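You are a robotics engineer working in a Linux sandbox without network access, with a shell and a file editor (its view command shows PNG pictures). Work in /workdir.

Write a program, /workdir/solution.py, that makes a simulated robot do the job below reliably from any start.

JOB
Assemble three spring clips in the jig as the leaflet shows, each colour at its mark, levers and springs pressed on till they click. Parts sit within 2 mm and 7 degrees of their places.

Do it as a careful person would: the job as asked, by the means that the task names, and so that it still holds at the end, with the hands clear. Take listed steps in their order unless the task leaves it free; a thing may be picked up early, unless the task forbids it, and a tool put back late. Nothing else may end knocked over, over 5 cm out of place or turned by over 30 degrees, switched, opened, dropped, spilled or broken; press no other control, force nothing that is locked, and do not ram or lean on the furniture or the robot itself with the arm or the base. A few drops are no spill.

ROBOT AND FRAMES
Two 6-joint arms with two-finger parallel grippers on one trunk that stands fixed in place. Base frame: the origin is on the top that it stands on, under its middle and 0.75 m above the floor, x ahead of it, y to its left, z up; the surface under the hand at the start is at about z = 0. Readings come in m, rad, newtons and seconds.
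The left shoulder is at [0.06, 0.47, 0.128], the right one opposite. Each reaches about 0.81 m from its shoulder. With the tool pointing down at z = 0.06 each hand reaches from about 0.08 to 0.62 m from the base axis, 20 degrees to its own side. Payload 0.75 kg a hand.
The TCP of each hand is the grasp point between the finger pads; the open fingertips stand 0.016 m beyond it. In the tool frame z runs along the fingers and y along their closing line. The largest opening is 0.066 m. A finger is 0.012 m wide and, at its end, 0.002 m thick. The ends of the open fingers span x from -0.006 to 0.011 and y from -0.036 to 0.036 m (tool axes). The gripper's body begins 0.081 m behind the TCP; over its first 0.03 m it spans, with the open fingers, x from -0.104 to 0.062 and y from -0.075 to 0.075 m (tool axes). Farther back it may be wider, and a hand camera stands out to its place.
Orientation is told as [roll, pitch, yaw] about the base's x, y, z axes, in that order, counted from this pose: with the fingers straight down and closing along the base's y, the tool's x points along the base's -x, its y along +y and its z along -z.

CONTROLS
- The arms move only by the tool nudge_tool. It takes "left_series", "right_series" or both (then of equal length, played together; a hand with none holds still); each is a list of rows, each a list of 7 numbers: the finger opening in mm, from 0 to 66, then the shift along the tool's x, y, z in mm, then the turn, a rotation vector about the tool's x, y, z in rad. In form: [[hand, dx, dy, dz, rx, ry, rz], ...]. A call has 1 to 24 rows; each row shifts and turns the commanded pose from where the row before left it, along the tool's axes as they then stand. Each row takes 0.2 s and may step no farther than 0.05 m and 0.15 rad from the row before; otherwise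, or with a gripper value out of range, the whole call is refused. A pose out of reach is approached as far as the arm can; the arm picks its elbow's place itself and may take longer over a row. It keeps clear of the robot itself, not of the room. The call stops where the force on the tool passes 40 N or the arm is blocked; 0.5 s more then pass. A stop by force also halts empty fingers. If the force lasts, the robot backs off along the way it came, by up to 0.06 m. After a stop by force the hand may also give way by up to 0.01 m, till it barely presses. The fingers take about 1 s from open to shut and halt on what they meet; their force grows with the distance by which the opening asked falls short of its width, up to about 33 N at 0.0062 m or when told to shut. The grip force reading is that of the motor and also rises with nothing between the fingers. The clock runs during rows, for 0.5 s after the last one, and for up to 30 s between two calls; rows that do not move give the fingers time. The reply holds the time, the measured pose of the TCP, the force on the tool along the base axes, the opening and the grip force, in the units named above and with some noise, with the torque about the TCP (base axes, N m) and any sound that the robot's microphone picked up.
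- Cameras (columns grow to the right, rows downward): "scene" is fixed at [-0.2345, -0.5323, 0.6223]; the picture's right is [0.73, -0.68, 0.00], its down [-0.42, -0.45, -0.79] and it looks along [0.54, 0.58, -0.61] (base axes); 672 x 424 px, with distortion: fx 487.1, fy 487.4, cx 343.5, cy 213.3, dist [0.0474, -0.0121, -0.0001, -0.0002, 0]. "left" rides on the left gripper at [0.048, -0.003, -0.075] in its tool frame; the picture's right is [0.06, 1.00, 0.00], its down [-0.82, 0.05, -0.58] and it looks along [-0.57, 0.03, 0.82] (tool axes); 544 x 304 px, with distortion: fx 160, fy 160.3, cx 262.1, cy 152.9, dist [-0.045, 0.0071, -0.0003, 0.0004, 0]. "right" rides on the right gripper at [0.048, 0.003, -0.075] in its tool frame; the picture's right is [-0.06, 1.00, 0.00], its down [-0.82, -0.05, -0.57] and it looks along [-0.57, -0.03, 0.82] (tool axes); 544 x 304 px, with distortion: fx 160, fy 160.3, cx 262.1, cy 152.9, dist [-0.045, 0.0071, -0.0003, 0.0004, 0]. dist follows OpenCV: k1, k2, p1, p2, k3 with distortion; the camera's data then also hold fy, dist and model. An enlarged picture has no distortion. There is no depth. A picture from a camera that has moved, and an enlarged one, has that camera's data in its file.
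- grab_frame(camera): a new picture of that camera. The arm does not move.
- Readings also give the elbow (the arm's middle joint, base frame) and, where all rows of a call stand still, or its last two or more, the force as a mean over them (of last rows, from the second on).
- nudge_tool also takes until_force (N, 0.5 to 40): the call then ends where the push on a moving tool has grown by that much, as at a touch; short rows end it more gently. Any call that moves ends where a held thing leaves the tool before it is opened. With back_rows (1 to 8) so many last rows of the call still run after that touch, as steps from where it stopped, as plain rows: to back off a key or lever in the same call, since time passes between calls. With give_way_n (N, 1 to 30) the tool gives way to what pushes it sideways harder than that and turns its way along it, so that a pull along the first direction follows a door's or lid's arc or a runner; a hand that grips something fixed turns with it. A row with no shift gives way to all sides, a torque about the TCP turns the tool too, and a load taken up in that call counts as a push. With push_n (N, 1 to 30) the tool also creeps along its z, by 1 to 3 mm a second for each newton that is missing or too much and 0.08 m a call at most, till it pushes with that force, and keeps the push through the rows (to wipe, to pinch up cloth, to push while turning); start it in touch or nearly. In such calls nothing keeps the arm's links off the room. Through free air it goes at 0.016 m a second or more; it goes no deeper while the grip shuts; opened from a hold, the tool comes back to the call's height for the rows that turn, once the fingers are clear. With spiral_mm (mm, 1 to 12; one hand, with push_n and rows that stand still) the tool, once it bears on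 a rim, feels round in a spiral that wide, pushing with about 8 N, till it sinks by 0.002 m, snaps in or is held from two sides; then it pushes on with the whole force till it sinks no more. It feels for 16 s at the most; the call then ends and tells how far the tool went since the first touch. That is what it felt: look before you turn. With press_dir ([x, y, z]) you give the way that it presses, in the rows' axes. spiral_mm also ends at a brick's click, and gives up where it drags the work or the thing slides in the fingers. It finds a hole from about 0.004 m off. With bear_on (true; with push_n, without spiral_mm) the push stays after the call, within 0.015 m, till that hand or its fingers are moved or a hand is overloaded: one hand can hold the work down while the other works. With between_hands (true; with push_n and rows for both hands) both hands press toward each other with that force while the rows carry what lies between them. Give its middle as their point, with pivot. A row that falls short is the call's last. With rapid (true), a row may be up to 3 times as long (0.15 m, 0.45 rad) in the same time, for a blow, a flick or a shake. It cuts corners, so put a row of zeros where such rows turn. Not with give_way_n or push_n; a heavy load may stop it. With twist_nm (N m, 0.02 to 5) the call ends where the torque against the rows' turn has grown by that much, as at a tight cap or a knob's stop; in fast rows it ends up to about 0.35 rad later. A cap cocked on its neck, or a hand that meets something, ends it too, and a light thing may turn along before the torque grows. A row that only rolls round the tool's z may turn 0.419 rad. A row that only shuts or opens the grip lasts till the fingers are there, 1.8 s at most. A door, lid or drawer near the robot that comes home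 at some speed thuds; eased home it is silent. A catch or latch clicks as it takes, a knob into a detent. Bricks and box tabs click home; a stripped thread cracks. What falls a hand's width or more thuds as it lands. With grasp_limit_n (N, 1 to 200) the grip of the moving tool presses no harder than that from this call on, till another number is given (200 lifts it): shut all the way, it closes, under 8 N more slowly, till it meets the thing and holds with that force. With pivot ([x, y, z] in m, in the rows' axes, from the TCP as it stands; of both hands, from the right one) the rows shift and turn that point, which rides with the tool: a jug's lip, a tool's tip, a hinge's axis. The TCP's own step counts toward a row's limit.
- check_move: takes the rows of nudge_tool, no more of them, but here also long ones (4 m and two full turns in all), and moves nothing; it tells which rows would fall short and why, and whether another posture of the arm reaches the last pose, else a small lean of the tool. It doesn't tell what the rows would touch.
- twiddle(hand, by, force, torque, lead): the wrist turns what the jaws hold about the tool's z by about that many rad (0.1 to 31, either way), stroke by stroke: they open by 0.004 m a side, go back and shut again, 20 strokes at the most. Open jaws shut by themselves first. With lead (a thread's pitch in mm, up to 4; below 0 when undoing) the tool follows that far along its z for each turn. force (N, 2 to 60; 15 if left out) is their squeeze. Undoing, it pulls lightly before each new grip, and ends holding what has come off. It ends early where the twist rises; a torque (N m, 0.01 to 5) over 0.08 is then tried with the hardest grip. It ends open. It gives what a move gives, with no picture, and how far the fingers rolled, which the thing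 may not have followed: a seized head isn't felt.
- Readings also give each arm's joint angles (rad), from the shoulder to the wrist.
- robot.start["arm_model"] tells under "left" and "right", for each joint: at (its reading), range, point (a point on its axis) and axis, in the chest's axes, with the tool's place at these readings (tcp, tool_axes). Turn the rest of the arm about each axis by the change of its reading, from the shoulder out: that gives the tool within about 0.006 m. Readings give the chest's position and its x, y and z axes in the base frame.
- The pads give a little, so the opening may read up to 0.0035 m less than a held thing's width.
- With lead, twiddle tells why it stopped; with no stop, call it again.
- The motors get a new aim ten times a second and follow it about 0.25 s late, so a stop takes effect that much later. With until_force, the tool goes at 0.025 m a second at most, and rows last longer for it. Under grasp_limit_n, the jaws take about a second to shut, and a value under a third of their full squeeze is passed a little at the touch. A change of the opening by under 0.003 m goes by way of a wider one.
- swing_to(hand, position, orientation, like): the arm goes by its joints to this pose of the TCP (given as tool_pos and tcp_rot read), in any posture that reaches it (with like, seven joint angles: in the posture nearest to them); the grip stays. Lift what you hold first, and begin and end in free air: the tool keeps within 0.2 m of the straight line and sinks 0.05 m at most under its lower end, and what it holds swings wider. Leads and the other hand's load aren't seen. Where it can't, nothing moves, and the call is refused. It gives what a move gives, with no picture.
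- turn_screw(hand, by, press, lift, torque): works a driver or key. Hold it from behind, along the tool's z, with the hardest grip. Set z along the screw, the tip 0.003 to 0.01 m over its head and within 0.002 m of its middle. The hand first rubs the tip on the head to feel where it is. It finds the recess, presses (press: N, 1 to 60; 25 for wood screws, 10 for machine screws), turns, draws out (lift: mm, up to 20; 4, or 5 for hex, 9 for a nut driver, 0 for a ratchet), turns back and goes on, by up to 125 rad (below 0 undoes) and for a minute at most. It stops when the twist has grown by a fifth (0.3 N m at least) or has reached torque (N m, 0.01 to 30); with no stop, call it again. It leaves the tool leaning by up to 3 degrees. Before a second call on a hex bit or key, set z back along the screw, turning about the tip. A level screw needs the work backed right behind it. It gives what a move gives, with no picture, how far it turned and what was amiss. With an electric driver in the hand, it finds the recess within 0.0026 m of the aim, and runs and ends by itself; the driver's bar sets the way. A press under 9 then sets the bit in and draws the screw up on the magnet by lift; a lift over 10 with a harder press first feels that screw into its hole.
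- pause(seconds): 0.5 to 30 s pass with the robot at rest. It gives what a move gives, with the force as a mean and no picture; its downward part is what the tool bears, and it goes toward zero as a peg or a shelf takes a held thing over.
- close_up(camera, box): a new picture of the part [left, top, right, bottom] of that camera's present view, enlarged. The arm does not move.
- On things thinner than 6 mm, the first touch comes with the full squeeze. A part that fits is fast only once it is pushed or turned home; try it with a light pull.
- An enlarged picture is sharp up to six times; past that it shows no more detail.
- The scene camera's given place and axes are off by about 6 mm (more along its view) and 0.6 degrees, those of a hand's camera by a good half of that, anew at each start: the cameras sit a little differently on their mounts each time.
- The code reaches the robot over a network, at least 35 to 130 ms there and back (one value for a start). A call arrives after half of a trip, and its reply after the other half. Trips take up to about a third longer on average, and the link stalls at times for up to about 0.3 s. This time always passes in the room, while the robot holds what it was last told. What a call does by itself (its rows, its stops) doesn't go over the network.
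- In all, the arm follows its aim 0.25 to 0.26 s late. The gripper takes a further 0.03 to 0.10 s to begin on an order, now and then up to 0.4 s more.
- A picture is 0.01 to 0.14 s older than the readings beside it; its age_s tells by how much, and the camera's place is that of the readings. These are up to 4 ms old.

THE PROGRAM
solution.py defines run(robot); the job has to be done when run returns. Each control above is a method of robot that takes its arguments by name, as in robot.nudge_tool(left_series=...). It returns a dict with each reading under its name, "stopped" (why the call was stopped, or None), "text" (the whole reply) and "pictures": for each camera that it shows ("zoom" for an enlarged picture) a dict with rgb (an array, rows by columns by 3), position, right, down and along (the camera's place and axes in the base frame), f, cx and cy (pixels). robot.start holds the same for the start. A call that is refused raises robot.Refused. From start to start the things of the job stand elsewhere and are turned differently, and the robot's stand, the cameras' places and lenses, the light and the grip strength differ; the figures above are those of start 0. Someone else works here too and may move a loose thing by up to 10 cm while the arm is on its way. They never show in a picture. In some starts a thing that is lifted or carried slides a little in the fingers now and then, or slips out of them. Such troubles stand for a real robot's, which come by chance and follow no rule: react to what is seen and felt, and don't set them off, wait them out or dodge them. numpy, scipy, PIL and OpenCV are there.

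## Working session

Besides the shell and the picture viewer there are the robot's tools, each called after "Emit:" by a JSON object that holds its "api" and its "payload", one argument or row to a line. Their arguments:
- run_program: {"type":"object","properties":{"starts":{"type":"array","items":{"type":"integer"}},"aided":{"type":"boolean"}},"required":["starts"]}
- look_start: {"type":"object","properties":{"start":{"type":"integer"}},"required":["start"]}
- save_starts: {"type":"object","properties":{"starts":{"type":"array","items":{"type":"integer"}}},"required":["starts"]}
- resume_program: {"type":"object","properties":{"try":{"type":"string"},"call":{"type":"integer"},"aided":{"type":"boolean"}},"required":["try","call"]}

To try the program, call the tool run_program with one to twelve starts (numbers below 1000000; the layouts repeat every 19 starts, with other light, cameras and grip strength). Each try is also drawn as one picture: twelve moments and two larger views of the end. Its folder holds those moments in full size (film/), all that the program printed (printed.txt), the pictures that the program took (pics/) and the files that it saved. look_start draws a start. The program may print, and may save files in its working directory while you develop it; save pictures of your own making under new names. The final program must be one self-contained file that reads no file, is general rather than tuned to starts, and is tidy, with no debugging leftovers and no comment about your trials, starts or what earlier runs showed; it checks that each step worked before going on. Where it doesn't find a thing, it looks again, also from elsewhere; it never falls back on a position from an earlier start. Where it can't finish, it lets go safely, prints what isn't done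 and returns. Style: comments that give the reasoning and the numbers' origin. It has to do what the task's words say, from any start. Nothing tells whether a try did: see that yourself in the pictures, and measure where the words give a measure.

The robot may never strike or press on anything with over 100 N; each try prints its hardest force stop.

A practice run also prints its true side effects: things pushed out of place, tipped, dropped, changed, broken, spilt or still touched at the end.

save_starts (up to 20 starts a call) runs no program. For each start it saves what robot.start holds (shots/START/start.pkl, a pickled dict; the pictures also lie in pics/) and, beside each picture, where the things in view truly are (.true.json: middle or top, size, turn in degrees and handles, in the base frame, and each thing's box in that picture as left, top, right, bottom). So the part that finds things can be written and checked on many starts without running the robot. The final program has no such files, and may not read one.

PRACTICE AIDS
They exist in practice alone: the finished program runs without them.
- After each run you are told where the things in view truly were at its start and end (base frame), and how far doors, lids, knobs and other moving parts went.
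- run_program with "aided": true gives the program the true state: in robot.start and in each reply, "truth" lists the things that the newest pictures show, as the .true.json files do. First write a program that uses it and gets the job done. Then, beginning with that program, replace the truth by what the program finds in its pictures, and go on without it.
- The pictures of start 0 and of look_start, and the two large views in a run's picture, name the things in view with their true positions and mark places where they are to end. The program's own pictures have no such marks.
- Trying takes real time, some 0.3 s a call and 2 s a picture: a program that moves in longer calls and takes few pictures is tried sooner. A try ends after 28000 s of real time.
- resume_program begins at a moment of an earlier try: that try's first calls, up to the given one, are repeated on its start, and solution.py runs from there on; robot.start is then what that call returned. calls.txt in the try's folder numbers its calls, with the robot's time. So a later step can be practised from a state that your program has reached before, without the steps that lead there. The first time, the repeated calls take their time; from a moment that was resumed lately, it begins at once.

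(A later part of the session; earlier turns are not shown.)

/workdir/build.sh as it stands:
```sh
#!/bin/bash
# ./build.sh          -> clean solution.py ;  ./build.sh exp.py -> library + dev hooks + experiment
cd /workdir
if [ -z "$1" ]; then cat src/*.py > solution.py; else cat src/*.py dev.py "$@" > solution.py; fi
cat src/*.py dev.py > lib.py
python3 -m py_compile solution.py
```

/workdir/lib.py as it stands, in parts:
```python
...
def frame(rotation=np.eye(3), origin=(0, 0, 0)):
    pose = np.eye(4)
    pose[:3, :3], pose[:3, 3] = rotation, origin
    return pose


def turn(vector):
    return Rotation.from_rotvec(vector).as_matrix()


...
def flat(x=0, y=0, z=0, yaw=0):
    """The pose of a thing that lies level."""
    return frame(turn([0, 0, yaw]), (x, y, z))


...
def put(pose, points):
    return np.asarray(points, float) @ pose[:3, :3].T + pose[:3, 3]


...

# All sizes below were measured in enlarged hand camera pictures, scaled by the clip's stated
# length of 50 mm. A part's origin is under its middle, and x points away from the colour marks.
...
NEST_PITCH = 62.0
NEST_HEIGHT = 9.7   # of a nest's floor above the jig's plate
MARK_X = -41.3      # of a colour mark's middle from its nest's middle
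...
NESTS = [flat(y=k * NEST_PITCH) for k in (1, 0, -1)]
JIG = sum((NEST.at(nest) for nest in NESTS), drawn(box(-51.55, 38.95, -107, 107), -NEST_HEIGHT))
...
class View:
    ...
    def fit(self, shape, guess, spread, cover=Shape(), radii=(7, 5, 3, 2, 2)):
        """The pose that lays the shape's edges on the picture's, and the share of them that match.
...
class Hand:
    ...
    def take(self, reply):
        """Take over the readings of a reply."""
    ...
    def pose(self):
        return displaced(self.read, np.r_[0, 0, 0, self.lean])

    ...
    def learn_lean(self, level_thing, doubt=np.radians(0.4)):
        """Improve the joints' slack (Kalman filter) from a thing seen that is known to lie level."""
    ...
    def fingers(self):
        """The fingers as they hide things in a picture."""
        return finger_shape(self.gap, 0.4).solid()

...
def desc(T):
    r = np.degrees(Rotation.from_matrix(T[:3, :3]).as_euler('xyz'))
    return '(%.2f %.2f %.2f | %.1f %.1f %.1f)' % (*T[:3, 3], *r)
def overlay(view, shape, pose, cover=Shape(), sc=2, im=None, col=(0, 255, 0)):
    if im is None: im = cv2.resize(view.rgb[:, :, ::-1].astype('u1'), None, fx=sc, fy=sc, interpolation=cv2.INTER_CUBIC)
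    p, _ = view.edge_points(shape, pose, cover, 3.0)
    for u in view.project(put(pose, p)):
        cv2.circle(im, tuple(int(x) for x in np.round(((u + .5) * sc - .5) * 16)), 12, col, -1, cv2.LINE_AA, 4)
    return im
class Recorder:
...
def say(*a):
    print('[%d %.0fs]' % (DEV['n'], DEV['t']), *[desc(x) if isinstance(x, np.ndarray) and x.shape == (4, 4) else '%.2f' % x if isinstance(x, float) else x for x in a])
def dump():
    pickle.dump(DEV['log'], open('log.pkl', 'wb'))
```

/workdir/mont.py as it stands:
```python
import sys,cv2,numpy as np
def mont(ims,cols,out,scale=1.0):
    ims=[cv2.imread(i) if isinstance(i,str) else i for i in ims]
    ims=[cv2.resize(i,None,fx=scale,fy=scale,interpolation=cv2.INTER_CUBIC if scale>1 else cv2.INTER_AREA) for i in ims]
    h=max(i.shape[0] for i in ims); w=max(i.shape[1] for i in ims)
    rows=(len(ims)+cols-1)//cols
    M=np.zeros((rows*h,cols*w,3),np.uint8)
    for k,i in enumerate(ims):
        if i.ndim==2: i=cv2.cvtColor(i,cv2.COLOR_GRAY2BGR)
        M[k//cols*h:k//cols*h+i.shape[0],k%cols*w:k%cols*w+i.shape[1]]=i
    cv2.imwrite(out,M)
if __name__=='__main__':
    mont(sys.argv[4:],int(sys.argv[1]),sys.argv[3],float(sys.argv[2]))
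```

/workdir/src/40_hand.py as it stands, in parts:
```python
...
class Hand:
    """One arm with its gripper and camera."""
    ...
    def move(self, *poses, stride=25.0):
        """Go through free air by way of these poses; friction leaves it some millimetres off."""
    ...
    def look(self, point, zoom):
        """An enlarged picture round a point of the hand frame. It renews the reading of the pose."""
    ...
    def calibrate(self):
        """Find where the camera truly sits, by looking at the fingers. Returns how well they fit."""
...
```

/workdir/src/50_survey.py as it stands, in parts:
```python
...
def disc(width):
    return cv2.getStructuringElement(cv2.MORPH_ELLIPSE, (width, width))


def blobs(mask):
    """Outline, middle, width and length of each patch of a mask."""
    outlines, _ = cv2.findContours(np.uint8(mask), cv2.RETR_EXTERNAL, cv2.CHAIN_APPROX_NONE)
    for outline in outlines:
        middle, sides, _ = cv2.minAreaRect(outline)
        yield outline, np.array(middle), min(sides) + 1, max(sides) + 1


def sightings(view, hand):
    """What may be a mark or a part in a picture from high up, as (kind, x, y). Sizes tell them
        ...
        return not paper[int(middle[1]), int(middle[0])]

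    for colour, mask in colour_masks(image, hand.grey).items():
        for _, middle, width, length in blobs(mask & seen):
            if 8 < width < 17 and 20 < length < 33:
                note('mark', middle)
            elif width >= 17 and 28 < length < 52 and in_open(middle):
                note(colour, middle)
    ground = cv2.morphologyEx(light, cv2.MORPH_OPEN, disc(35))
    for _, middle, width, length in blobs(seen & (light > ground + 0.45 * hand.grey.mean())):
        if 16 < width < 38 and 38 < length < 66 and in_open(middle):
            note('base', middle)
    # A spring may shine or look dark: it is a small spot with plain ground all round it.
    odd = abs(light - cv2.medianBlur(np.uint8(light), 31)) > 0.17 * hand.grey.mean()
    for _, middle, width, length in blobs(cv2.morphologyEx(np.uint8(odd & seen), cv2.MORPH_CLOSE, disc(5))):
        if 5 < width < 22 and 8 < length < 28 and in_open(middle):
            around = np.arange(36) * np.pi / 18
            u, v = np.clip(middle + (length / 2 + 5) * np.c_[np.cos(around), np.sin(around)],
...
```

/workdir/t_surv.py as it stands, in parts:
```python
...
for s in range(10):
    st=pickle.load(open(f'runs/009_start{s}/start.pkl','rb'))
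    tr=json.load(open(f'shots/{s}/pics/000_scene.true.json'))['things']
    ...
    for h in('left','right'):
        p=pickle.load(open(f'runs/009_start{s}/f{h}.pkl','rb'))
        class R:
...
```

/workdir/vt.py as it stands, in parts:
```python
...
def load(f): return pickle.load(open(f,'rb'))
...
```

View /workdir/v/a.png

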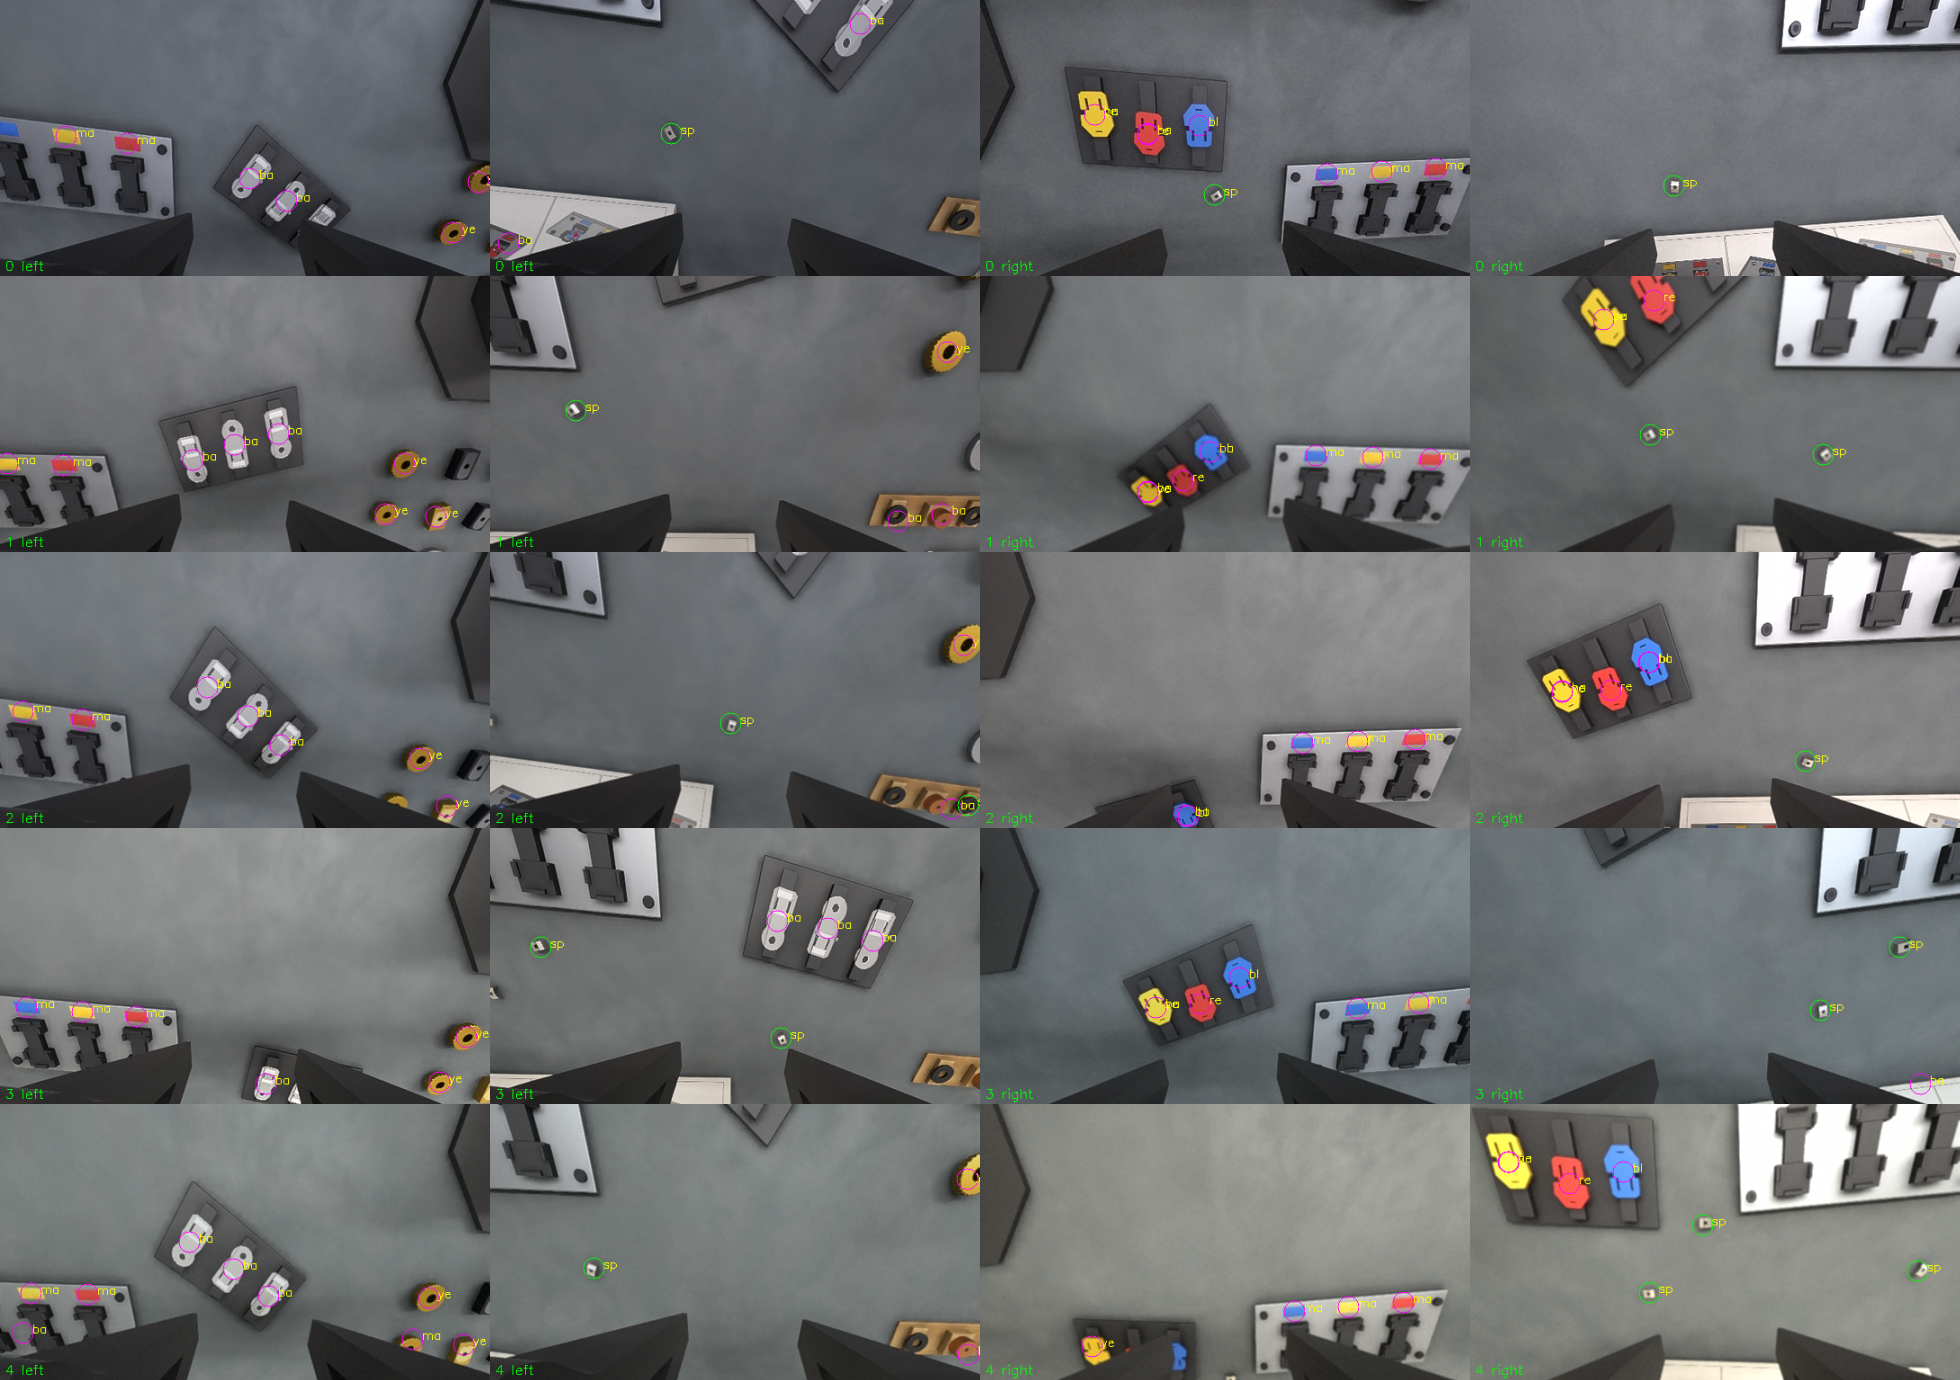

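View /workdir/v/b.png

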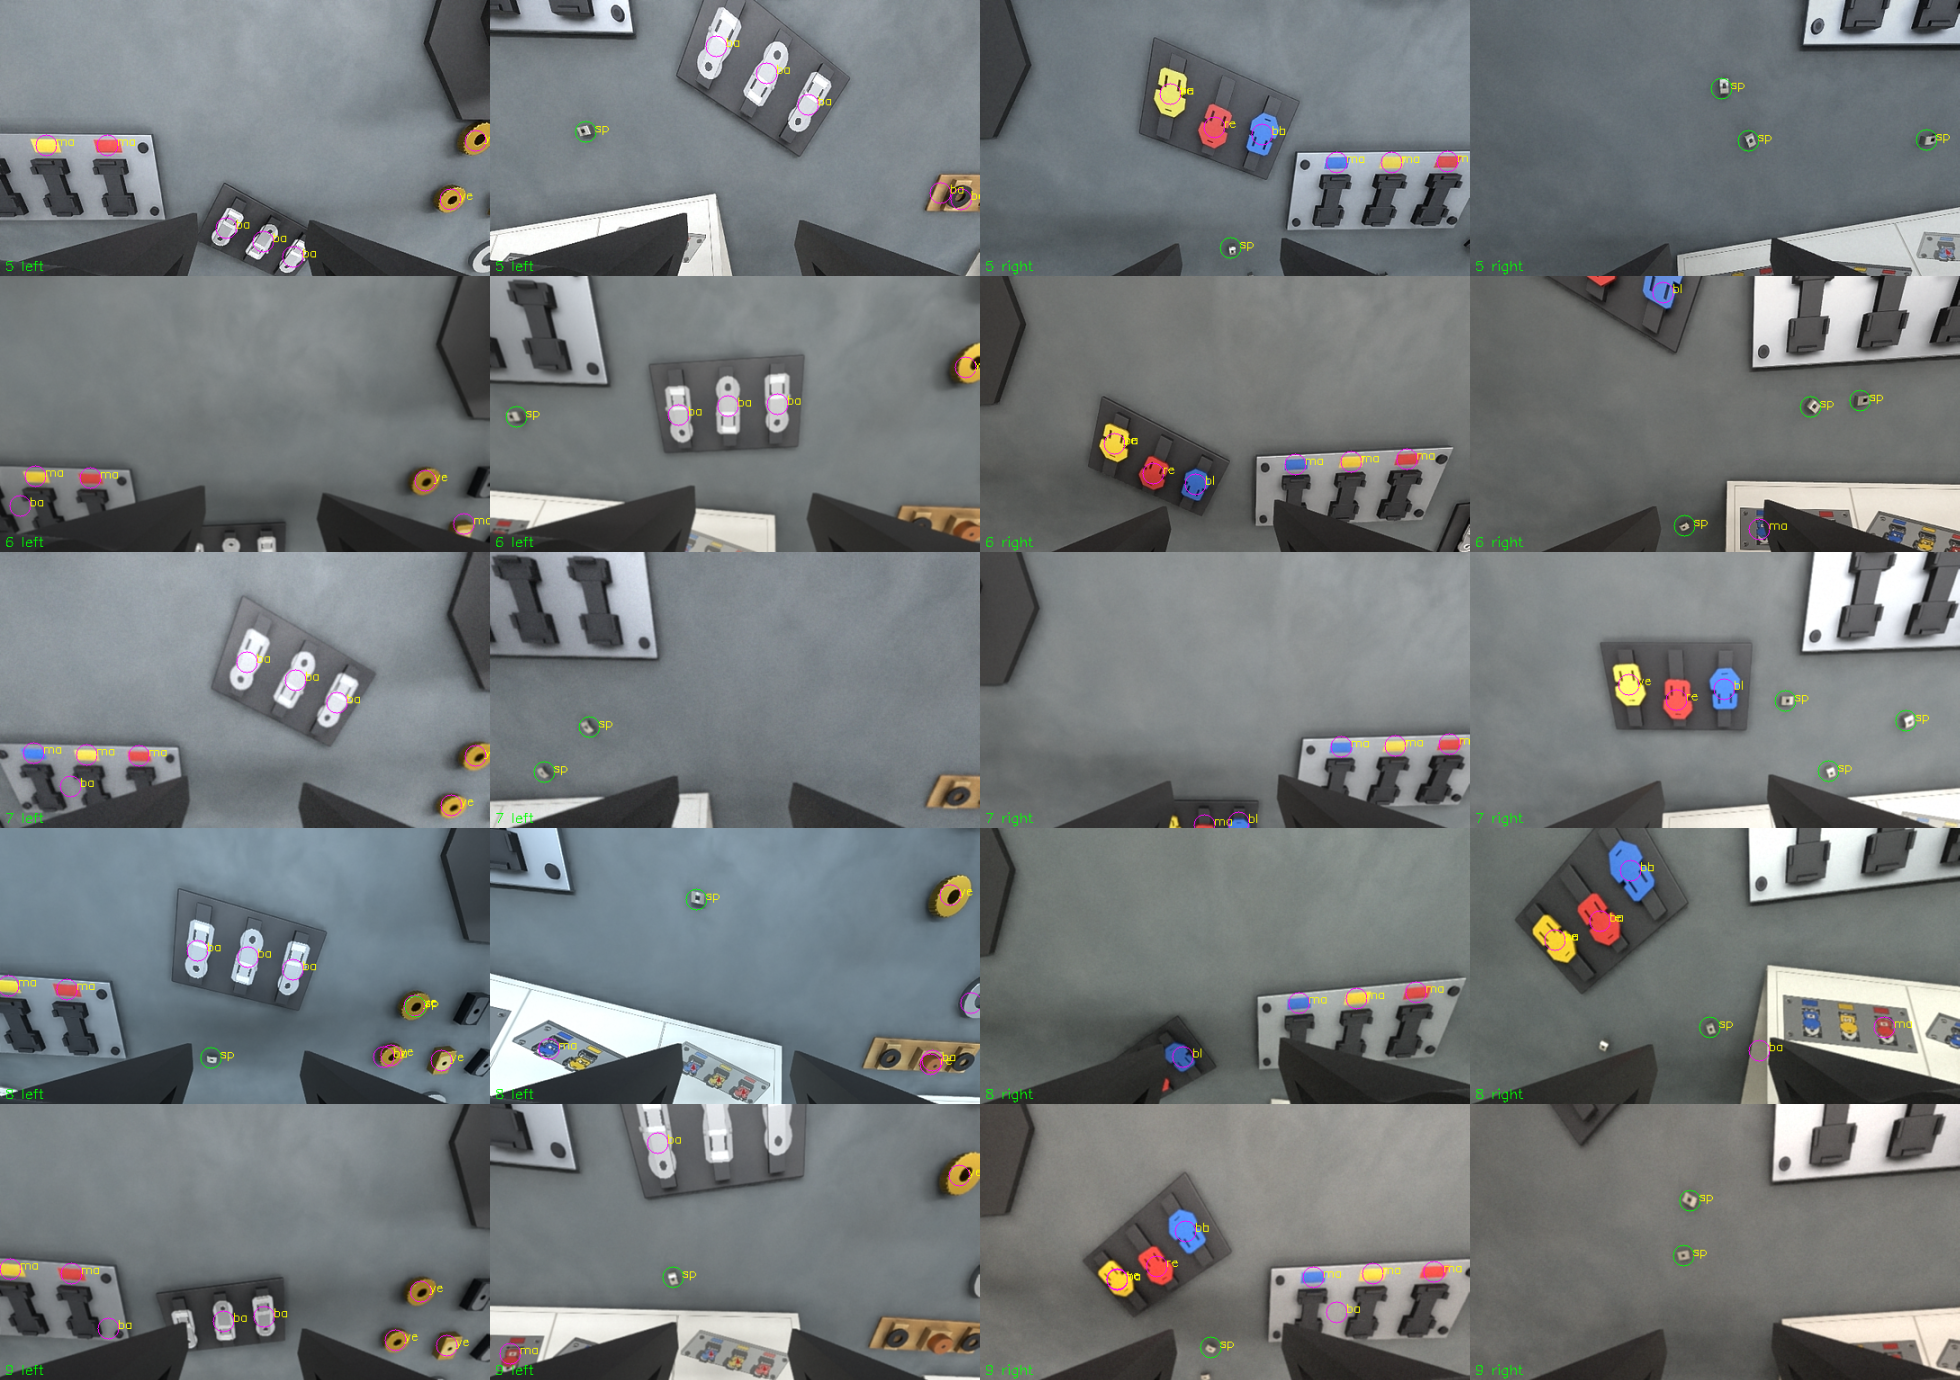

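```bash
cd /workdir && python3 - <<'E'
import re
s=open('src/50_survey.py').read()
s=s.replace("""    ground = cv2.morphologyEx(light, cv2.MORPH_OPEN, disc(35))
    for _, middle, width, length in blobs(seen & (light > ground + 0.45 * hand.grey.mean())):""",
"""    white = (image / hand.grey).min(axis=2)
    ground = cv2.morphologyEx(white, cv2.MORPH_OPEN, disc(35))
    for _, middle, width, length in blobs(seen & (white > ground + 0.4) & (white > 1.15)):""")
open('src/50_survey.py','w').write(s)
E
cat > exp.py <<'E'
def run(robot):
    robot=Recorder(robot)
    try:
        hands={s:Hand(robot,s) for s in('left','right')}
        for H in hands.values():
            sg=1 if H.side=='left' else -1
            H.move(flat(220,sg*280,225))
        for H in hands.values():
            sg=1 if H.side=='left' else -1
            q=H.calibrate(); say('cal',q,H.stated_mount@inv(H.mount)); H.opening=66
            for x,y,p in((170,150,0),(290,150,0),(370,170,18)):
                H.move(frame(turn([0,-np.radians(p),0]),(x,sg*y,230)))
                v=H.look((-48,0,-300),2); f=sightings(v,H)
            H.move(flat(220,sg*280,225))
    finally: dump()
E
./build.sh exp.py
```

```text
(no output)
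```

Emit:
{"api": "run_program", "payload": {
  "starts": [10,11,12,13,14,15,16,17]
}}

```text
start 10: the program ran to its end; ended at 23 s after 20 calls; force stops 0; side effects: none; picture: runs/011_start10/film.png
truly, at the start (base frame, m): large clip base middle [0.314, 0.222, 0.021], turned -31.0 degrees; large clip base middle [0.287, 0.183, 0.021], turned 144.0 degrees; large clip base middle [0.265, 0.139, 0.021], turned -35.0 degrees; red clip lever middle [0.176, -0.3, 0.017], turned -14.0 degrees; large clip spring middle [0.401, 0.066, 0.006], turned 130.0 degrees; yellow clip lever middle [0.154, -0.344, 0.017], turned -8.0 degrees; large clip spring middle [0.213, -0.167, 0.006], turned 38.0 degrees; blue clip lever middle [0.175, -0.251, 0.017], turned 171.0 degrees; large clip spring middle [0.387, -0.204, 0.006], turned 149.0 degrees; ribbed parts board middle [0.289, 0.181, 0.008], turned -123.0 degrees; brass thumb nut middle [0.295, 0.4, 0.009], turned 90.0 degrees; ribbed parts board middle [0.168, -0.298, 0.008], turned -101.0 degrees; leaflet middle [0.596, 0.008, 0.133], turned -81.0 degrees; brass thumb nut middle [0.23, 0.4, 0.009], turned 90.0 degrees; thick black washer middle [0.46, 0.413, 0.016], turned -90.0 degrees; brass core insert middle [0.3, 0.475, 0.008], turned -80.0 degrees
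truly, at the end (base frame, m): large clip base middle [0.314, 0.222, 0.021], turned -31.0 degrees; large clip base middle [0.287, 0.183, 0.021], turned 144.0 degrees; large clip base middle [0.265, 0.139, 0.021], turned -35.0 degrees; red clip lever middle [0.176, -0.3, 0.017], turned -14.0 degrees; large clip spring middle [0.401, 0.066, 0.006], turned 130.0 degrees; yellow clip lever middle [0.154, -0.344, 0.017], turned -8.0 degrees; large clip spring middle [0.213, -0.167, 0.006], turned 38.0 degrees; blue clip lever middle [0.175, -0.251, 0.017], turned 171.0 degrees; large clip spring middle [0.387, -0.204, 0.006], turned 149.0 degrees; ribbed parts board middle [0.168, -0.298, 0.008], turned -101.0 degrees; brass thumb nut middle [0.23, 0.4, 0.009], turned 90.0 degrees; ribbed parts board middle [0.289, 0.181, 0.008], turned -123.0 degrees; brass thumb nut middle [0.295, 0.4, 0.009], turned 90.0 degrees; black core insert middle [0.23, 0.475, 0.008], turned -87.0 degrees; brass core insert middle [0.3, 0.475, 0.008], turned -80.0 degrees; brass core insert middle [0.23, 0.535, 0.008], turned -85.0 degrees
[4 6s] cal 0.94 (-4.30 -5.67 -1.32 | -0.2 0.3 -0.1)
[13 15s] cal 0.83 (-4.57 -1.69 1.72 | 0.4 0.1 0.1)

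start 11: the program ran to its end; ended at 25 s after 20 calls; force stops 0; side effects: none; picture: runs/011_start11/film.png
truly, at the start (base frame, m): large clip base middle [0.188, 0.22, 0.021], turned -23.0 degrees; large clip base middle [0.167, 0.177, 0.021], turned 152.0 degrees; large clip base middle [0.151, 0.13, 0.021], turned -27.0 degrees; red clip lever middle [0.216, -0.315, 0.017], turned 28.0 degrees; large clip spring middle [0.264, 0.14, 0.006], turned 74.0 degrees; yellow clip lever middle [0.23, -0.362, 0.017], turned 34.0 degrees; large clip spring middle [0.327, -0.061, 0.006], turned 136.0 degrees; blue clip lever middle [0.182, -0.279, 0.017], turned -147.0 degrees; large clip spring middle [0.17, -0.195, 0.006], turned -151.0 degrees; leaflet middle [0.521, 0.004, 0.133], turned -73.0 degrees; ribbed parts board middle [0.169, 0.175, 0.008], turned -115.0 degrees; brass thumb nut middle [0.245, 0.4, 0.009], turned 90.0 degrees; thick black washer middle [0.41, 0.413, 0.016], turned -90.0 degrees; ribbed parts board middle [0.209, -0.319, 0.008], turned -59.0 degrees; brass thumb nut middle [0.18, 0.4, 0.009], turned 90.0 degrees; copper sprue bush middle [0.41, 0.465, 0.019], turned -90.0 degrees
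truly, at the end (base frame, m): large clip base middle [0.188, 0.22, 0.021], turned -23.0 degrees; large clip base middle [0.167, 0.177, 0.021], turned 152.0 degrees; large clip base middle [0.151, 0.13, 0.021], turned -27.0 degrees; red clip lever middle [0.216, -0.315, 0.017], turned 28.0 degrees; large clip spring middle [0.264, 0.14, 0.006], turned 74.0 degrees; yellow clip lever middle [0.23, -0.362, 0.017], turned 34.0 degrees; large clip spring middle [0.327, -0.061, 0.006], turned 136.0 degrees; blue clip lever middle [0.182, -0.279, 0.017], turned -147.0 degrees; large clip spring middle [0.17, -0.195, 0.006], turned -151.0 degrees; ribbed parts board middle [0.209, -0.319, 0.008], turned -59.0 degrees; brass thumb nut middle [0.245, 0.4, 0.009], turned 90.0 degrees; brass thumb nut middle [0.18, 0.4, 0.009], turned 90.0 degrees; ribbed parts board middle [0.169, 0.175, 0.008], turned -115.0 degrees; brass core insert middle [0.25, 0.475, 0.008], turned -80.0 degrees; black core insert middle [0.18, 0.475, 0.008], turned -87.0 degrees; thick black washer middle [0.41, 0.413, 0.016], turned -90.0 degrees
[4 6s] cal 0.81 (1.58 1.00 -3.69 | -0.0 0.4 -0.5)
[13 16s] cal 0.88 (-0.70 -1.35 -6.93 | 0.5 0.0 -0.0)

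start 12: the program ran to its end; ended at 24 s after 20 calls; force stops 0; side effects: none; picture: runs/011_start12/film.png
truly, at the start (base frame, m): large clip base middle [0.22, 0.225, 0.021], turned -23.0 degrees; large clip base middle [0.199, 0.182, 0.021], turned 152.0 degrees; large clip base middle [0.184, 0.136, 0.021], turned -27.0 degrees; red clip lever middle [0.164, -0.302, 0.017], turned -36.0 degrees; large clip spring middle [0.364, 0.164, 0.006], turned -94.0 degrees; yellow clip lever middle [0.128, -0.335, 0.017], turned -30.0 degrees; large clip spring middle [0.409, -0.224, 0.006], turned 54.0 degrees; blue clip lever middle [0.182, -0.256, 0.017], turned 149.0 degrees; large clip spring middle [0.374, -0.287, 0.006], turned -117.0 degrees; ribbed parts board middle [0.201, 0.181, 0.008], turned -115.0 degrees; leaflet middle [0.561, -0.081, 0.133], turned -91.0 degrees; ribbed parts board middle [0.158, -0.297, 0.008], turned -123.0 degrees; brass thumb nut middle [0.295, 0.4, 0.009], turned 90.0 degrees; brass thumb nut middle [0.23, 0.4, 0.009], turned 90.0 degrees; thick black washer middle [0.46, 0.413, 0.016], turned -90.0 degrees; brass core insert middle [0.3, 0.475, 0.008], turned -80.0 degrees
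truly, at the end (base frame, m): large clip base middle [0.22, 0.225, 0.021], turned -23.0 degrees; large clip base middle [0.199, 0.182, 0.021], turned 152.0 degrees; large clip base middle [0.184, 0.136, 0.021], turned -27.0 degrees; red clip lever middle [0.164, -0.302, 0.017], turned -36.0 degrees; large clip spring middle [0.364, 0.164, 0.006], turned -94.0 degrees; yellow clip lever middle [0.128, -0.335, 0.017], turned -30.0 degrees; large clip spring middle [0.409, -0.224, 0.006], turned 54.0 degrees; blue clip lever middle [0.182, -0.256, 0.017], turned 149.0 degrees; large clip spring middle [0.374, -0.287, 0.006], turned -117.0 degrees; ribbed parts board middle [0.158, -0.297, 0.008], turned -123.0 degrees; ribbed parts board middle [0.201, 0.181, 0.008], turned -115.0 degrees; brass thumb nut middle [0.23, 0.4, 0.009], turned 90.0 degrees; brass thumb nut middle [0.295, 0.4, 0.009], turned 90.0 degrees; black core insert middle [0.23, 0.475, 0.008], turned -87.0 degrees; brass core insert middle [0.3, 0.475, 0.008], turned -80.0 degrees; brass core insert middle [0.23, 0.535, 0.008], turned -85.0 degrees
[4 6s] cal 0.90 (-4.61 4.56 -0.56 | -0.2 0.0 -0.1)
[13 16s] cal 0.87 (-1.65 -0.15 -2.86 | 0.2 0.3 0.1)

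start 13: the program ran to its end; ended at 23 s after 20 calls; force stops 0; side effects: none; picture: runs/011_start13/film.png
truly, at the start (base frame, m): large clip base middle [0.368, 0.296, 0.021], turned -13.0 degrees; large clip base middle [0.354, 0.251, 0.021], turned 162.0 degrees; large clip base middle [0.347, 0.202, 0.021], turned -17.0 degrees; red clip lever middle [0.309, -0.198, 0.017], turned 23.0 degrees; large clip spring middle [0.373, 0.007, 0.006], turned -98.0 degrees; yellow clip lever middle [0.318, -0.247, 0.017], turned 29.0 degrees; large clip spring middle [0.435, 0.003, 0.006], turned 33.0 degrees; blue clip lever middle [0.279, -0.159, 0.017], turned -152.0 degrees; large clip spring middle [0.394, -0.245, 0.006], turned 178.0 degrees; ribbed parts board middle [0.302, -0.202, 0.008], turned -64.0 degrees; ribbed parts board middle [0.357, 0.25, 0.008], turned -105.0 degrees; leaflet middle [0.602, 0.062, 0.133], turned -87.0 degrees; brass thumb nut middle [0.295, 0.5, 0.009], turned 90.0 degrees; brass thumb nut middle [0.23, 0.5, 0.009], turned 90.0 degrees
truly, at the end (base frame, m): large clip base middle [0.368, 0.296, 0.021], turned -13.0 degrees; large clip base middle [0.354, 0.251, 0.021], turned 162.0 degrees; large clip base middle [0.347, 0.202, 0.021], turned -17.0 degrees; red clip lever middle [0.309, -0.198, 0.017], turned 23.0 degrees; large clip spring middle [0.373, 0.007, 0.006], turned -98.0 degrees; yellow clip lever middle [0.318, -0.247, 0.017], turned 29.0 degrees; large clip spring middle [0.435, 0.003, 0.006], turned 33.0 degrees; blue clip lever middle [0.279, -0.159, 0.017], turned -152.0 degrees; large clip spring middle [0.394, -0.245, 0.006], turned 178.0 degrees; ribbed parts board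 middle [0.302, -0.202, 0.008], turned -64.0 degrees; ribbed parts board middle [0.357, 0.25, 0.008], turned -105.0 degrees; brass thumb nut middle [0.23, 0.5, 0.009], turned 90.0 degrees; brass thumb nut middle [0.295, 0.5, 0.009], turned 90.0 degrees; black core insert middle [0.23, 0.575, 0.008], turned -87.0 degrees; brass core insert middle [0.3, 0.575, 0.008], turned -80.0 degrees; thick black washer middle [0.46, 0.513, 0.016], turned -90.0 degrees
[4 5s] cal 0.89 (-3.50 -0.41 1.03 | -0.2 0.1 -0.6)
[13 15s] cal 0.79 (-5.46 0.32 3.57 | -0.1 0.0 0.1)

start 14: the program ran to its end; ended at 23 s after 20 calls; force stops 0; side effects: none; picture: runs/011_start14/film.png
truly, at the start (base frame, m): large clip base middle [0.218, 0.261, 0.021], turned 16.0 degrees; large clip base middle [0.229, 0.214, 0.021], turned -169.0 degrees; large clip base middle [0.247, 0.169, 0.021], turned 12.0 degrees; red clip lever middle [0.158, -0.138, 0.017], turned 4.0 degrees; yellow clip lever middle [0.151, -0.187, 0.017], turned 10.0 degrees; large clip spring middle [0.344, -0.127, 0.006], turned 141.0 degrees; blue clip lever middle [0.142, -0.092, 0.017], turned -171.0 degrees; ribbed parts board middle [0.15, -0.139, 0.008], turned -83.0 degrees; ribbed parts board middle [0.232, 0.214, 0.008], turned -76.0 degrees; leaflet middle [0.592, -0.076, 0.133], turned -83.0 degrees; brass thumb nut middle [0.295, 0.45, 0.009], turned 90.0 degrees; brass thumb nut middle [0.23, 0.45, 0.009], turned 90.0 degrees; thick black washer middle [0.46, 0.463, 0.016], turned -90.0 degrees
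truly, at the end (base frame, m): large clip base middle [0.218, 0.261, 0.021], turned 16.0 degrees; large clip base middle [0.229, 0.214, 0.021], turned -169.0 degrees; large clip base middle [0.247, 0.169, 0.021], turned 12.0 degrees; red clip lever middle [0.158, -0.138, 0.017], turned 4.0 degrees; large clip spring middle [0.432, 0.055, 0.006], turned 24.0 degrees; yellow clip lever middle [0.151, -0.187, 0.017], turned 10.0 degrees; large clip spring middle [0.344, -0.127, 0.006], turned 141.0 degrees; blue clip lever middle [0.142, -0.092, 0.017], turned -171.0 degrees; large clip spring middle [0.431, -0.079, 0.006], turned 1.0 degrees; ribbed parts board middle [0.232, 0.214, 0.008], turned -76.0 degrees; ribbed parts board middle [0.15, -0.139, 0.008], turned -83.0 degrees; brass thumb nut middle [0.23, 0.45, 0.009], turned 90.0 degrees; brass thumb nut middle [0.295, 0.45, 0.009], turned 90.0 degrees; black core insert middle [0.23, 0.525, 0.008], turned -87.0 degrees; brass core insert middle [0.3, 0.525, 0.008], turned -80.0 degrees; thick black washer middle [0.46, 0.463, 0.016], turned -90.0 degrees
[4 5s] cal 0.88 (-8.64 -1.17 1.09 | -0.1 0.4 -0.0)
[13 15s] cal 0.92 (0.53 1.46 0.22 | -0.3 0.4 0.5)

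start 15: the program ran to its end; ended at 24 s after 20 calls; force stops 0; side effects: none; picture: runs/011_start15/film.png
truly, at the start (base frame, m): large clip base middle [0.135, 0.18, 0.021], turned 24.0 degrees; large clip base middle [0.152, 0.136, 0.021], turned -161.0 degrees; large clip base middle [0.176, 0.093, 0.021], turned 20.0 degrees; red clip lever middle [0.333, -0.301, 0.017], turned 26.0 degrees; large clip spring middle [0.37, -0.046, 0.006], turned -17.0 degrees; yellow clip lever middle [0.345, -0.349, 0.017], turned 32.0 degrees; large clip spring middle [0.407, -0.102, 0.006], turned -142.0 degrees; blue clip lever middle [0.301, -0.264, 0.017], turned -149.0 degrees; large clip spring middle [0.305, -0.193, 0.006], turned -143.0 degrees; ribbed parts board middle [0.154, 0.136, 0.008], turned -68.0 degrees; ribbed parts board middle [0.326, -0.305, 0.008], turned -61.0 degrees; leaflet middle [0.575, -0.083, 0.133], turned -90.0 degrees; brass thumb nut middle [0.295, 0.4, 0.009], turned 90.0 degrees; brass thumb nut middle [0.23, 0.4, 0.009], turned 90.0 degrees; thick black washer middle [0.46, 0.413, 0.016], turned -90.0 degrees; brass core insert middle [0.3, 0.475, 0.008], turned -80.0 degrees
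truly, at the end (base frame, m): large clip base middle [0.135, 0.18, 0.021], turned 24.0 degrees; large clip base middle [0.152, 0.136, 0.021], turned -161.0 degrees; large clip base middle [0.176, 0.093, 0.021], turned 20.0 degrees; red clip lever middle [0.333, -0.301, 0.017], turned 26.0 degrees; large clip spring middle [0.37, -0.046, 0.006], turned -17.0 degrees; yellow clip lever middle [0.345, -0.349, 0.017], turned 32.0 degrees; large clip spring middle [0.407, -0.102, 0.006], turned -142.0 degrees; blue clip lever middle [0.301, -0.264, 0.017], turned -149.0 degrees; large clip spring middle [0.305, -0.193, 0.006], turned -143.0 degrees; ribbed parts board middle [0.326, -0.305, 0.008], turned -61.0 degrees; brass thumb nut middle [0.23, 0.4, 0.009], turned 90.0 degrees; brass thumb nut middle [0.295, 0.4, 0.009], turned 90.0 degrees; ribbed parts board middle [0.154, 0.136, 0.008], turned -68.0 degrees; black core insert middle [0.23, 0.475, 0.008], turned -87.0 degrees; brass core insert middle [0.3, 0.475, 0.008], turned -80.0 degrees; brass core insert middle [0.23, 0.535, 0.008], turned -85.0 degrees
[4 6s] cal 0.81 (-4.93 1.22 6.70 | -0.2 0.1 -0.3)
[13 16s] cal 0.86 (-3.95 1.77 -1.58 | 0.1 0.1 -0.1)

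start 16: the program ran to its end; ended at 25 s after 20 calls; force stops 0; side effects: none; picture: runs/011_start16/film.png
truly, at the start (base frame, m): large clip base middle [0.198, 0.26, 0.021], turned 7.0 degrees; large clip base middle [0.201, 0.212, 0.021], turned -178.0 degrees; large clip base middle [0.212, 0.165, 0.021], turned 3.0 degrees; red clip lever middle [0.187, -0.306, 0.017], turned -1.0 degrees; large clip spring middle [0.361, -0.016, 0.006], turned -21.0 degrees; yellow clip lever middle [0.176, -0.354, 0.017], turned 5.0 degrees; large clip spring middle [0.292, -0.188, 0.006], turned 30.0 degrees; blue clip lever middle [0.175, -0.259, 0.017], turned -176.0 degrees; large clip spring middle [0.279, -0.273, 0.006], turned -157.0 degrees; ribbed parts board middle [0.204, 0.212, 0.008], turned -85.0 degrees; leaflet middle [0.572, -0.139, 0.133], turned -93.0 degrees; ribbed parts board middle [0.179, -0.306, 0.008], turned -88.0 degrees; brass thumb nut middle [0.295, 0.4, 0.009], turned 90.0 degrees; brass thumb nut middle [0.23, 0.4, 0.009], turned 90.0 degrees; thick black washer middle [0.46, 0.413, 0.016], turned -90.0 degrees; copper sprue bush middle [0.46, 0.465, 0.019], turned -90.0 degrees
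truly, at the end (base frame, m): large clip base middle [0.198, 0.26, 0.021], turned 7.0 degrees; large clip base middle [0.201, 0.212, 0.021], turned -178.0 degrees; large clip base middle [0.212, 0.165, 0.021], turned 3.0 degrees; red clip lever middle [0.187, -0.306, 0.017], turned -1.0 degrees; large clip spring middle [0.361, -0.016, 0.006], turned -21.0 degrees; yellow clip lever middle [0.176, -0.354, 0.017], turned 5.0 degrees; large clip spring middle [0.292, -0.188, 0.006], turned 30.0 degrees; blue clip lever middle [0.175, -0.259, 0.017], turned -176.0 degrees; large clip spring middle [0.279, -0.273, 0.006], turned -157.0 degrees; ribbed parts board middle [0.179, -0.306, 0.008], turned -88.0 degrees; ribbed parts board middle [0.204, 0.212, 0.008], turned -85.0 degrees; brass thumb nut middle [0.23, 0.4, 0.009], turned 90.0 degrees; brass thumb nut middle [0.295, 0.4, 0.009], turned 90.0 degrees; black core insert middle [0.23, 0.475, 0.008], turned -87.0 degrees; brass core insert middle [0.3, 0.475, 0.008], turned -80.0 degrees; brass core insert middle [0.23, 0.535, 0.008], turned -85.0 degrees
[4 6s] cal 0.92 (-1.23 -0.83 -6.79 | 0.0 0.1 -0.5)
[13 16s] cal 0.86 (-0.77 -0.16 2.52 | 0.4 0.2 0.0)

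start 17: the program ran to its end; ended at 24 s after 20 calls; force stops 0; side effects: none; picture: runs/011_start17/film.png
truly, at the start (base frame, m): large clip base middle [0.3, 0.256, 0.021], turned -19.0 degrees; large clip base middle [0.282, 0.211, 0.021], turned 156.0 degrees; large clip base middle [0.27, 0.164, 0.021], turned -23.0 degrees; red clip lever middle [0.25, -0.294, 0.017], turned 35.0 degrees; large clip spring middle [0.377, 0.186, 0.006], turned 147.0 degrees; yellow clip lever middle [0.27, -0.34, 0.017], turned 41.0 degrees; large clip spring middle [0.29, -0.184, 0.006], turned 81.0 degrees; blue clip lever middle [0.213, -0.262, 0.017], turned -140.0 degrees; large clip spring middle [0.365, -0.224, 0.006], turned -92.0 degrees; leaflet middle [0.54, -0.15, 0.133], turned -90.0 degrees; ribbed parts board middle [0.284, 0.21, 0.008], turned -111.0 degrees; ribbed parts board middle [0.244, -0.299, 0.008], turned -52.0 degrees; brass thumb nut middle [0.295, 0.4, 0.009], turned 90.0 degrees; brass thumb nut middle [0.23, 0.4, 0.009], turned 90.0 degrees; thick black washer middle [0.46, 0.413, 0.016], turned -90.0 degrees; brass core insert middle [0.3, 0.475, 0.008], turned -80.0 degrees
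truly, at the end (base frame, m): large clip base middle [0.3, 0.256, 0.021], turned -19.0 degrees; large clip base middle [0.282, 0.211, 0.021], turned 156.0 degrees; large clip base middle [0.27, 0.164, 0.021], turned -23.0 degrees; red clip lever middle [0.25, -0.294, 0.017], turned 35.0 degrees; large clip spring middle [0.377, 0.186, 0.006], turned 147.0 degrees; yellow clip lever middle [0.27, -0.34, 0.017], turned 41.0 degrees; large clip spring middle [0.29, -0.184, 0.006], turned 81.0 degrees; blue clip lever middle [0.213, -0.262, 0.017], turned -140.0 degrees; large clip spring middle [0.365, -0.224, 0.006], turned -92.0 degrees; ribbed parts board middle [0.244, -0.299, 0.008], turned -52.0 degrees; ribbed parts board middle [0.284, 0.21, 0.008], turned -111.0 degrees; brass thumb nut middle [0.23, 0.4, 0.009], turned 90.0 degrees; brass thumb nut middle [0.295, 0.4, 0.009], turned 90.0 degrees; black core insert middle [0.23, 0.475, 0.008], turned -87.0 degrees; brass core insert middle [0.3, 0.475, 0.008], turned -80.0 degrees; brass core insert middle [0.23, 0.535, 0.008], turned -85.0 degrees
[4 6s] cal 0.80 (-1.74 -0.50 4.01 | -0.5 0.3 -0.0)
[13 16s] cal 0.84 (-3.31 2.17 5.97 | 0.1 0.2 0.3)
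```

```bash
cd /workdir && cat >> src/50_survey.py <<'E'
def jig_in(view, hand):
    """The jig's pose in the hand frame, if its row of three marks shows in a picture from high up."""
    marks = [np.array(place) for kind, *place in sightings(view, hand) if kind == 'mark']
    fits = []
    for left, middle, right in itertools.permutations(marks, 3):
        if abs(norm(left - right) / (2 * NEST_PITCH) - 1) < 0.12 and norm(left + right - 2 * middle) < 12:
            yaw = np.arctan2(*(left - right)[::-1]) - np.pi / 2
            guess = inv(hand.pose) @ flat(*middle, 10, yaw) @ flat(-MARK_X, 0, NEST_HEIGHT)
            fits.append(view.fit(JIG, guess, (20, 20, 20, 0.05, 0.05, 0.1), hand.fingers(),
                                 radii=(9, 7, 5, 4, 3, 2, 2, 2)))
    return max(fits, key=lambda result: result[1], default=(None, 0))


E
./build.sh exp.py; cat > t_jig.py <<'E'
from lib import *
from mont import mont
ims=[]
def go(H,v,s):
    T,q=jig_in(v,H)
    if T is None: return
    sl=H.slack.copy(); sd=H.slack_doubt.copy(); H.learn_lean(T); W=H.pose@T
    d=[[norm(put(W@n,(-5,0,0))[:2]-[60,y]) for n in NESTS] for y in(470,-470)]
    print(s,H.side[0],'%.2f'%q,desc(W),np.degrees(H.lean).round(1),np.round([d[0][2],d[1][0]]))
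    H.slack,H.slack_doubt=sl,sd
    ims.append(overlay(v,JIG,T,H.fingers(),1))
for s in range(10):
    st=pickle.load(open(f'runs/009_start{s}/start.pkl','rb'))
    for h in('right',):
        p=pickle.load(open(f'runs/009_start{s}/f{h}.pkl','rb'))
        class R:
            start=st
            def nudge_tool(self,**k): return p['read']
            def close_up(self,**k): return {'pictures':{'zoom':p}}
        H=Hand(R(),h); H.calibrate()
        p=pickle.load(open(f'runs/009_start{s}/s{h}1.pkl','rb')); H.take(p['read']); v=H.look((0,0,0),2); go(H,v,s)
class Replay:
    def __init__(s,f): s.log=pickle.load(open(f,'rb')); s.start=s.log[0][2]; s.i=0
    def __getattr__(s,n):
        def call(**k):
            s.i+=1; assert s.log[s.i][0]==n,(s.i,n); return s.log[s.i][2]
        return call
for s in range(10,18):
    robot=Replay(f'runs/011_start{s}/log.pkl')
    hands={s:Hand(robot,s) for s in('left','right')}
    for H in hands.values(): H.move(flat(220,(1 if H.side=='left' else -1)*280,225))
    for H in hands.values():
        sg=1 if H.side=='left' else -1
        H.calibrate()
        for x,y,p in((170,150,0),(290,150,0),(370,170,18)):
            H.move(frame(turn([0,-np.radians(p),0]),(x,sg*y,230)))
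            v=H.look((-48,0,-300),2); go(H,v,s)
        H.move(flat(220,sg*280,225))
mont(ims[::2][:12],4,'v/a.png',.9)
E
python3 t_jig.py
```

```text
0 r 0.86 (252.35 -5.01 19.67 | -0.1 -0.1 -1.8) [3.9 3.9 0.3] [568. 560.]
1 r 0.78 (280.26 -50.80 24.90 | 0.1 0.1 -4.3) [-3.4 -2.6 -0.2] [619. 529.]
2 r 0.85 (280.01 -48.89 22.61 | 0.0 0.0 -1.3) [-0.7 -0.7 -0. ] [619. 529.]
4 r 0.81 (284.27 -48.59 20.33 | -0.0 -0.1 1.6) [1.5 2.5 0.1] [621. 530.]
5 r 0.87 (246.73 -4.34 21.08 | -0.0 -0.0 -3.0) [1.8 0.8 0.1] [565. 559.]
6 r 0.88 (282.00 -52.27 22.51 | 0.0 0.0 -0.9) [ 0.  -1.7 -0.1] [623. 527.]
7 r 0.85 (286.82 1.19 23.18 | -0.0 -0.0 -1.9) [0.6 0.9 0.1] [574. 578.]
8 r 0.85 (274.19 -48.98 22.46 | 0.0 0.1 2.0) [-0.1 -2.5 -0.1] [618. 525.]
9 r 0.79 (271.07 -47.88 23.63 | 0.1 0.1 -0.1) [-2.8 -3.4 -0.2] [615. 526.]
10 r 0.72 (292.16 -64.34 23.26 | -0.0 0.0 -3.2) [ 1.9 -1.  -0. ] [637. 522.]
10 r 0.90 (292.50 -56.93 21.85 | -0.0 0.0 -3.1) [ 1.4 -1.6 -0. ] [630. 528.]
11 r 0.88 (229.72 -48.38 21.43 | 0.0 0.0 0.4) [-0.8 -0.9 -0. ] [603. 511.]
12 r 0.89 (278.47 -49.01 21.03 | -0.0 0.0 2.0) [ 1.  -0.6 -0. ] [620. 527.]
12 r 0.93 (279.83 -53.35 20.04 | 0.0 0.0 2.2) [ 0.4 -0.7 -0. ] [624. 523.]
13 l 0.90 (271.11 37.54 19.33 | 0.0 -0.0 -5.2) [ 0.1  0.7 -0. ] [533. 608.]
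13 l 0.94 (273.87 49.07 19.19 | 0.0 -0.0 -5.3) [ 0.3  0.7 -0. ] [523. 620.]
14 l 0.80 (283.45 0.01 25.00 | -0.0 0.0 0.7) [-0.2 -0.8  0. ] [575. 575.]
14 r 0.86 (292.90 -5.89 18.89 | -0.0 -0.1 -1.6) [2.5 1.5 0.1] [583. 574.]
14 r 0.91 (293.36 -3.83 17.58 | -0.0 -0.0 -1.4) [2.6 0.9 0.2] [582. 576.]
15 l 0.73 (293.47 -38.81 22.52 | 0.0 -0.1 1.6) [-2.9  1.5 -0.1] [616. 543.]
15 r 0.92 (287.53 -57.83 22.14 | 0.0 0.0 -5.5) [-1.6 -1.2 -0.1] [628. 527.]
15 r 0.91 (291.64 -46.81 20.88 | 0.0 0.0 -5.3) [-2.1 -0.7 -0.2] [619. 538.]
16 l 0.86 (282.49 -56.52 23.73 | -0.0 -0.0 2.1) [ 0.9  1.4 -0. ] [628. 522.]
16 r 0.91 (268.65 -37.02 22.00 | 0.0 0.0 4.0) [-2. -0. -0.] [606. 533.]
16 r 0.92 (273.31 -45.76 21.40 | 0.0 0.0 4.1) [-2.1  0.4 -0.1] [616. 527.]
17 l 0.82 (287.29 -49.28 26.03 | -0.0 0.0 3.0) [ 0.6 -0.1  0. ] [624. 530.]
17 r 0.79 (281.31 -38.20 21.30 | -0.0 -0.1 0.6) [0.  3.1 0.1] [610. 539.]
17 r 0.89 (285.35 -42.94 18.81 | -0.0 -0.1 0.8) [0.4 2.9 0.2] [616. 536.]
```

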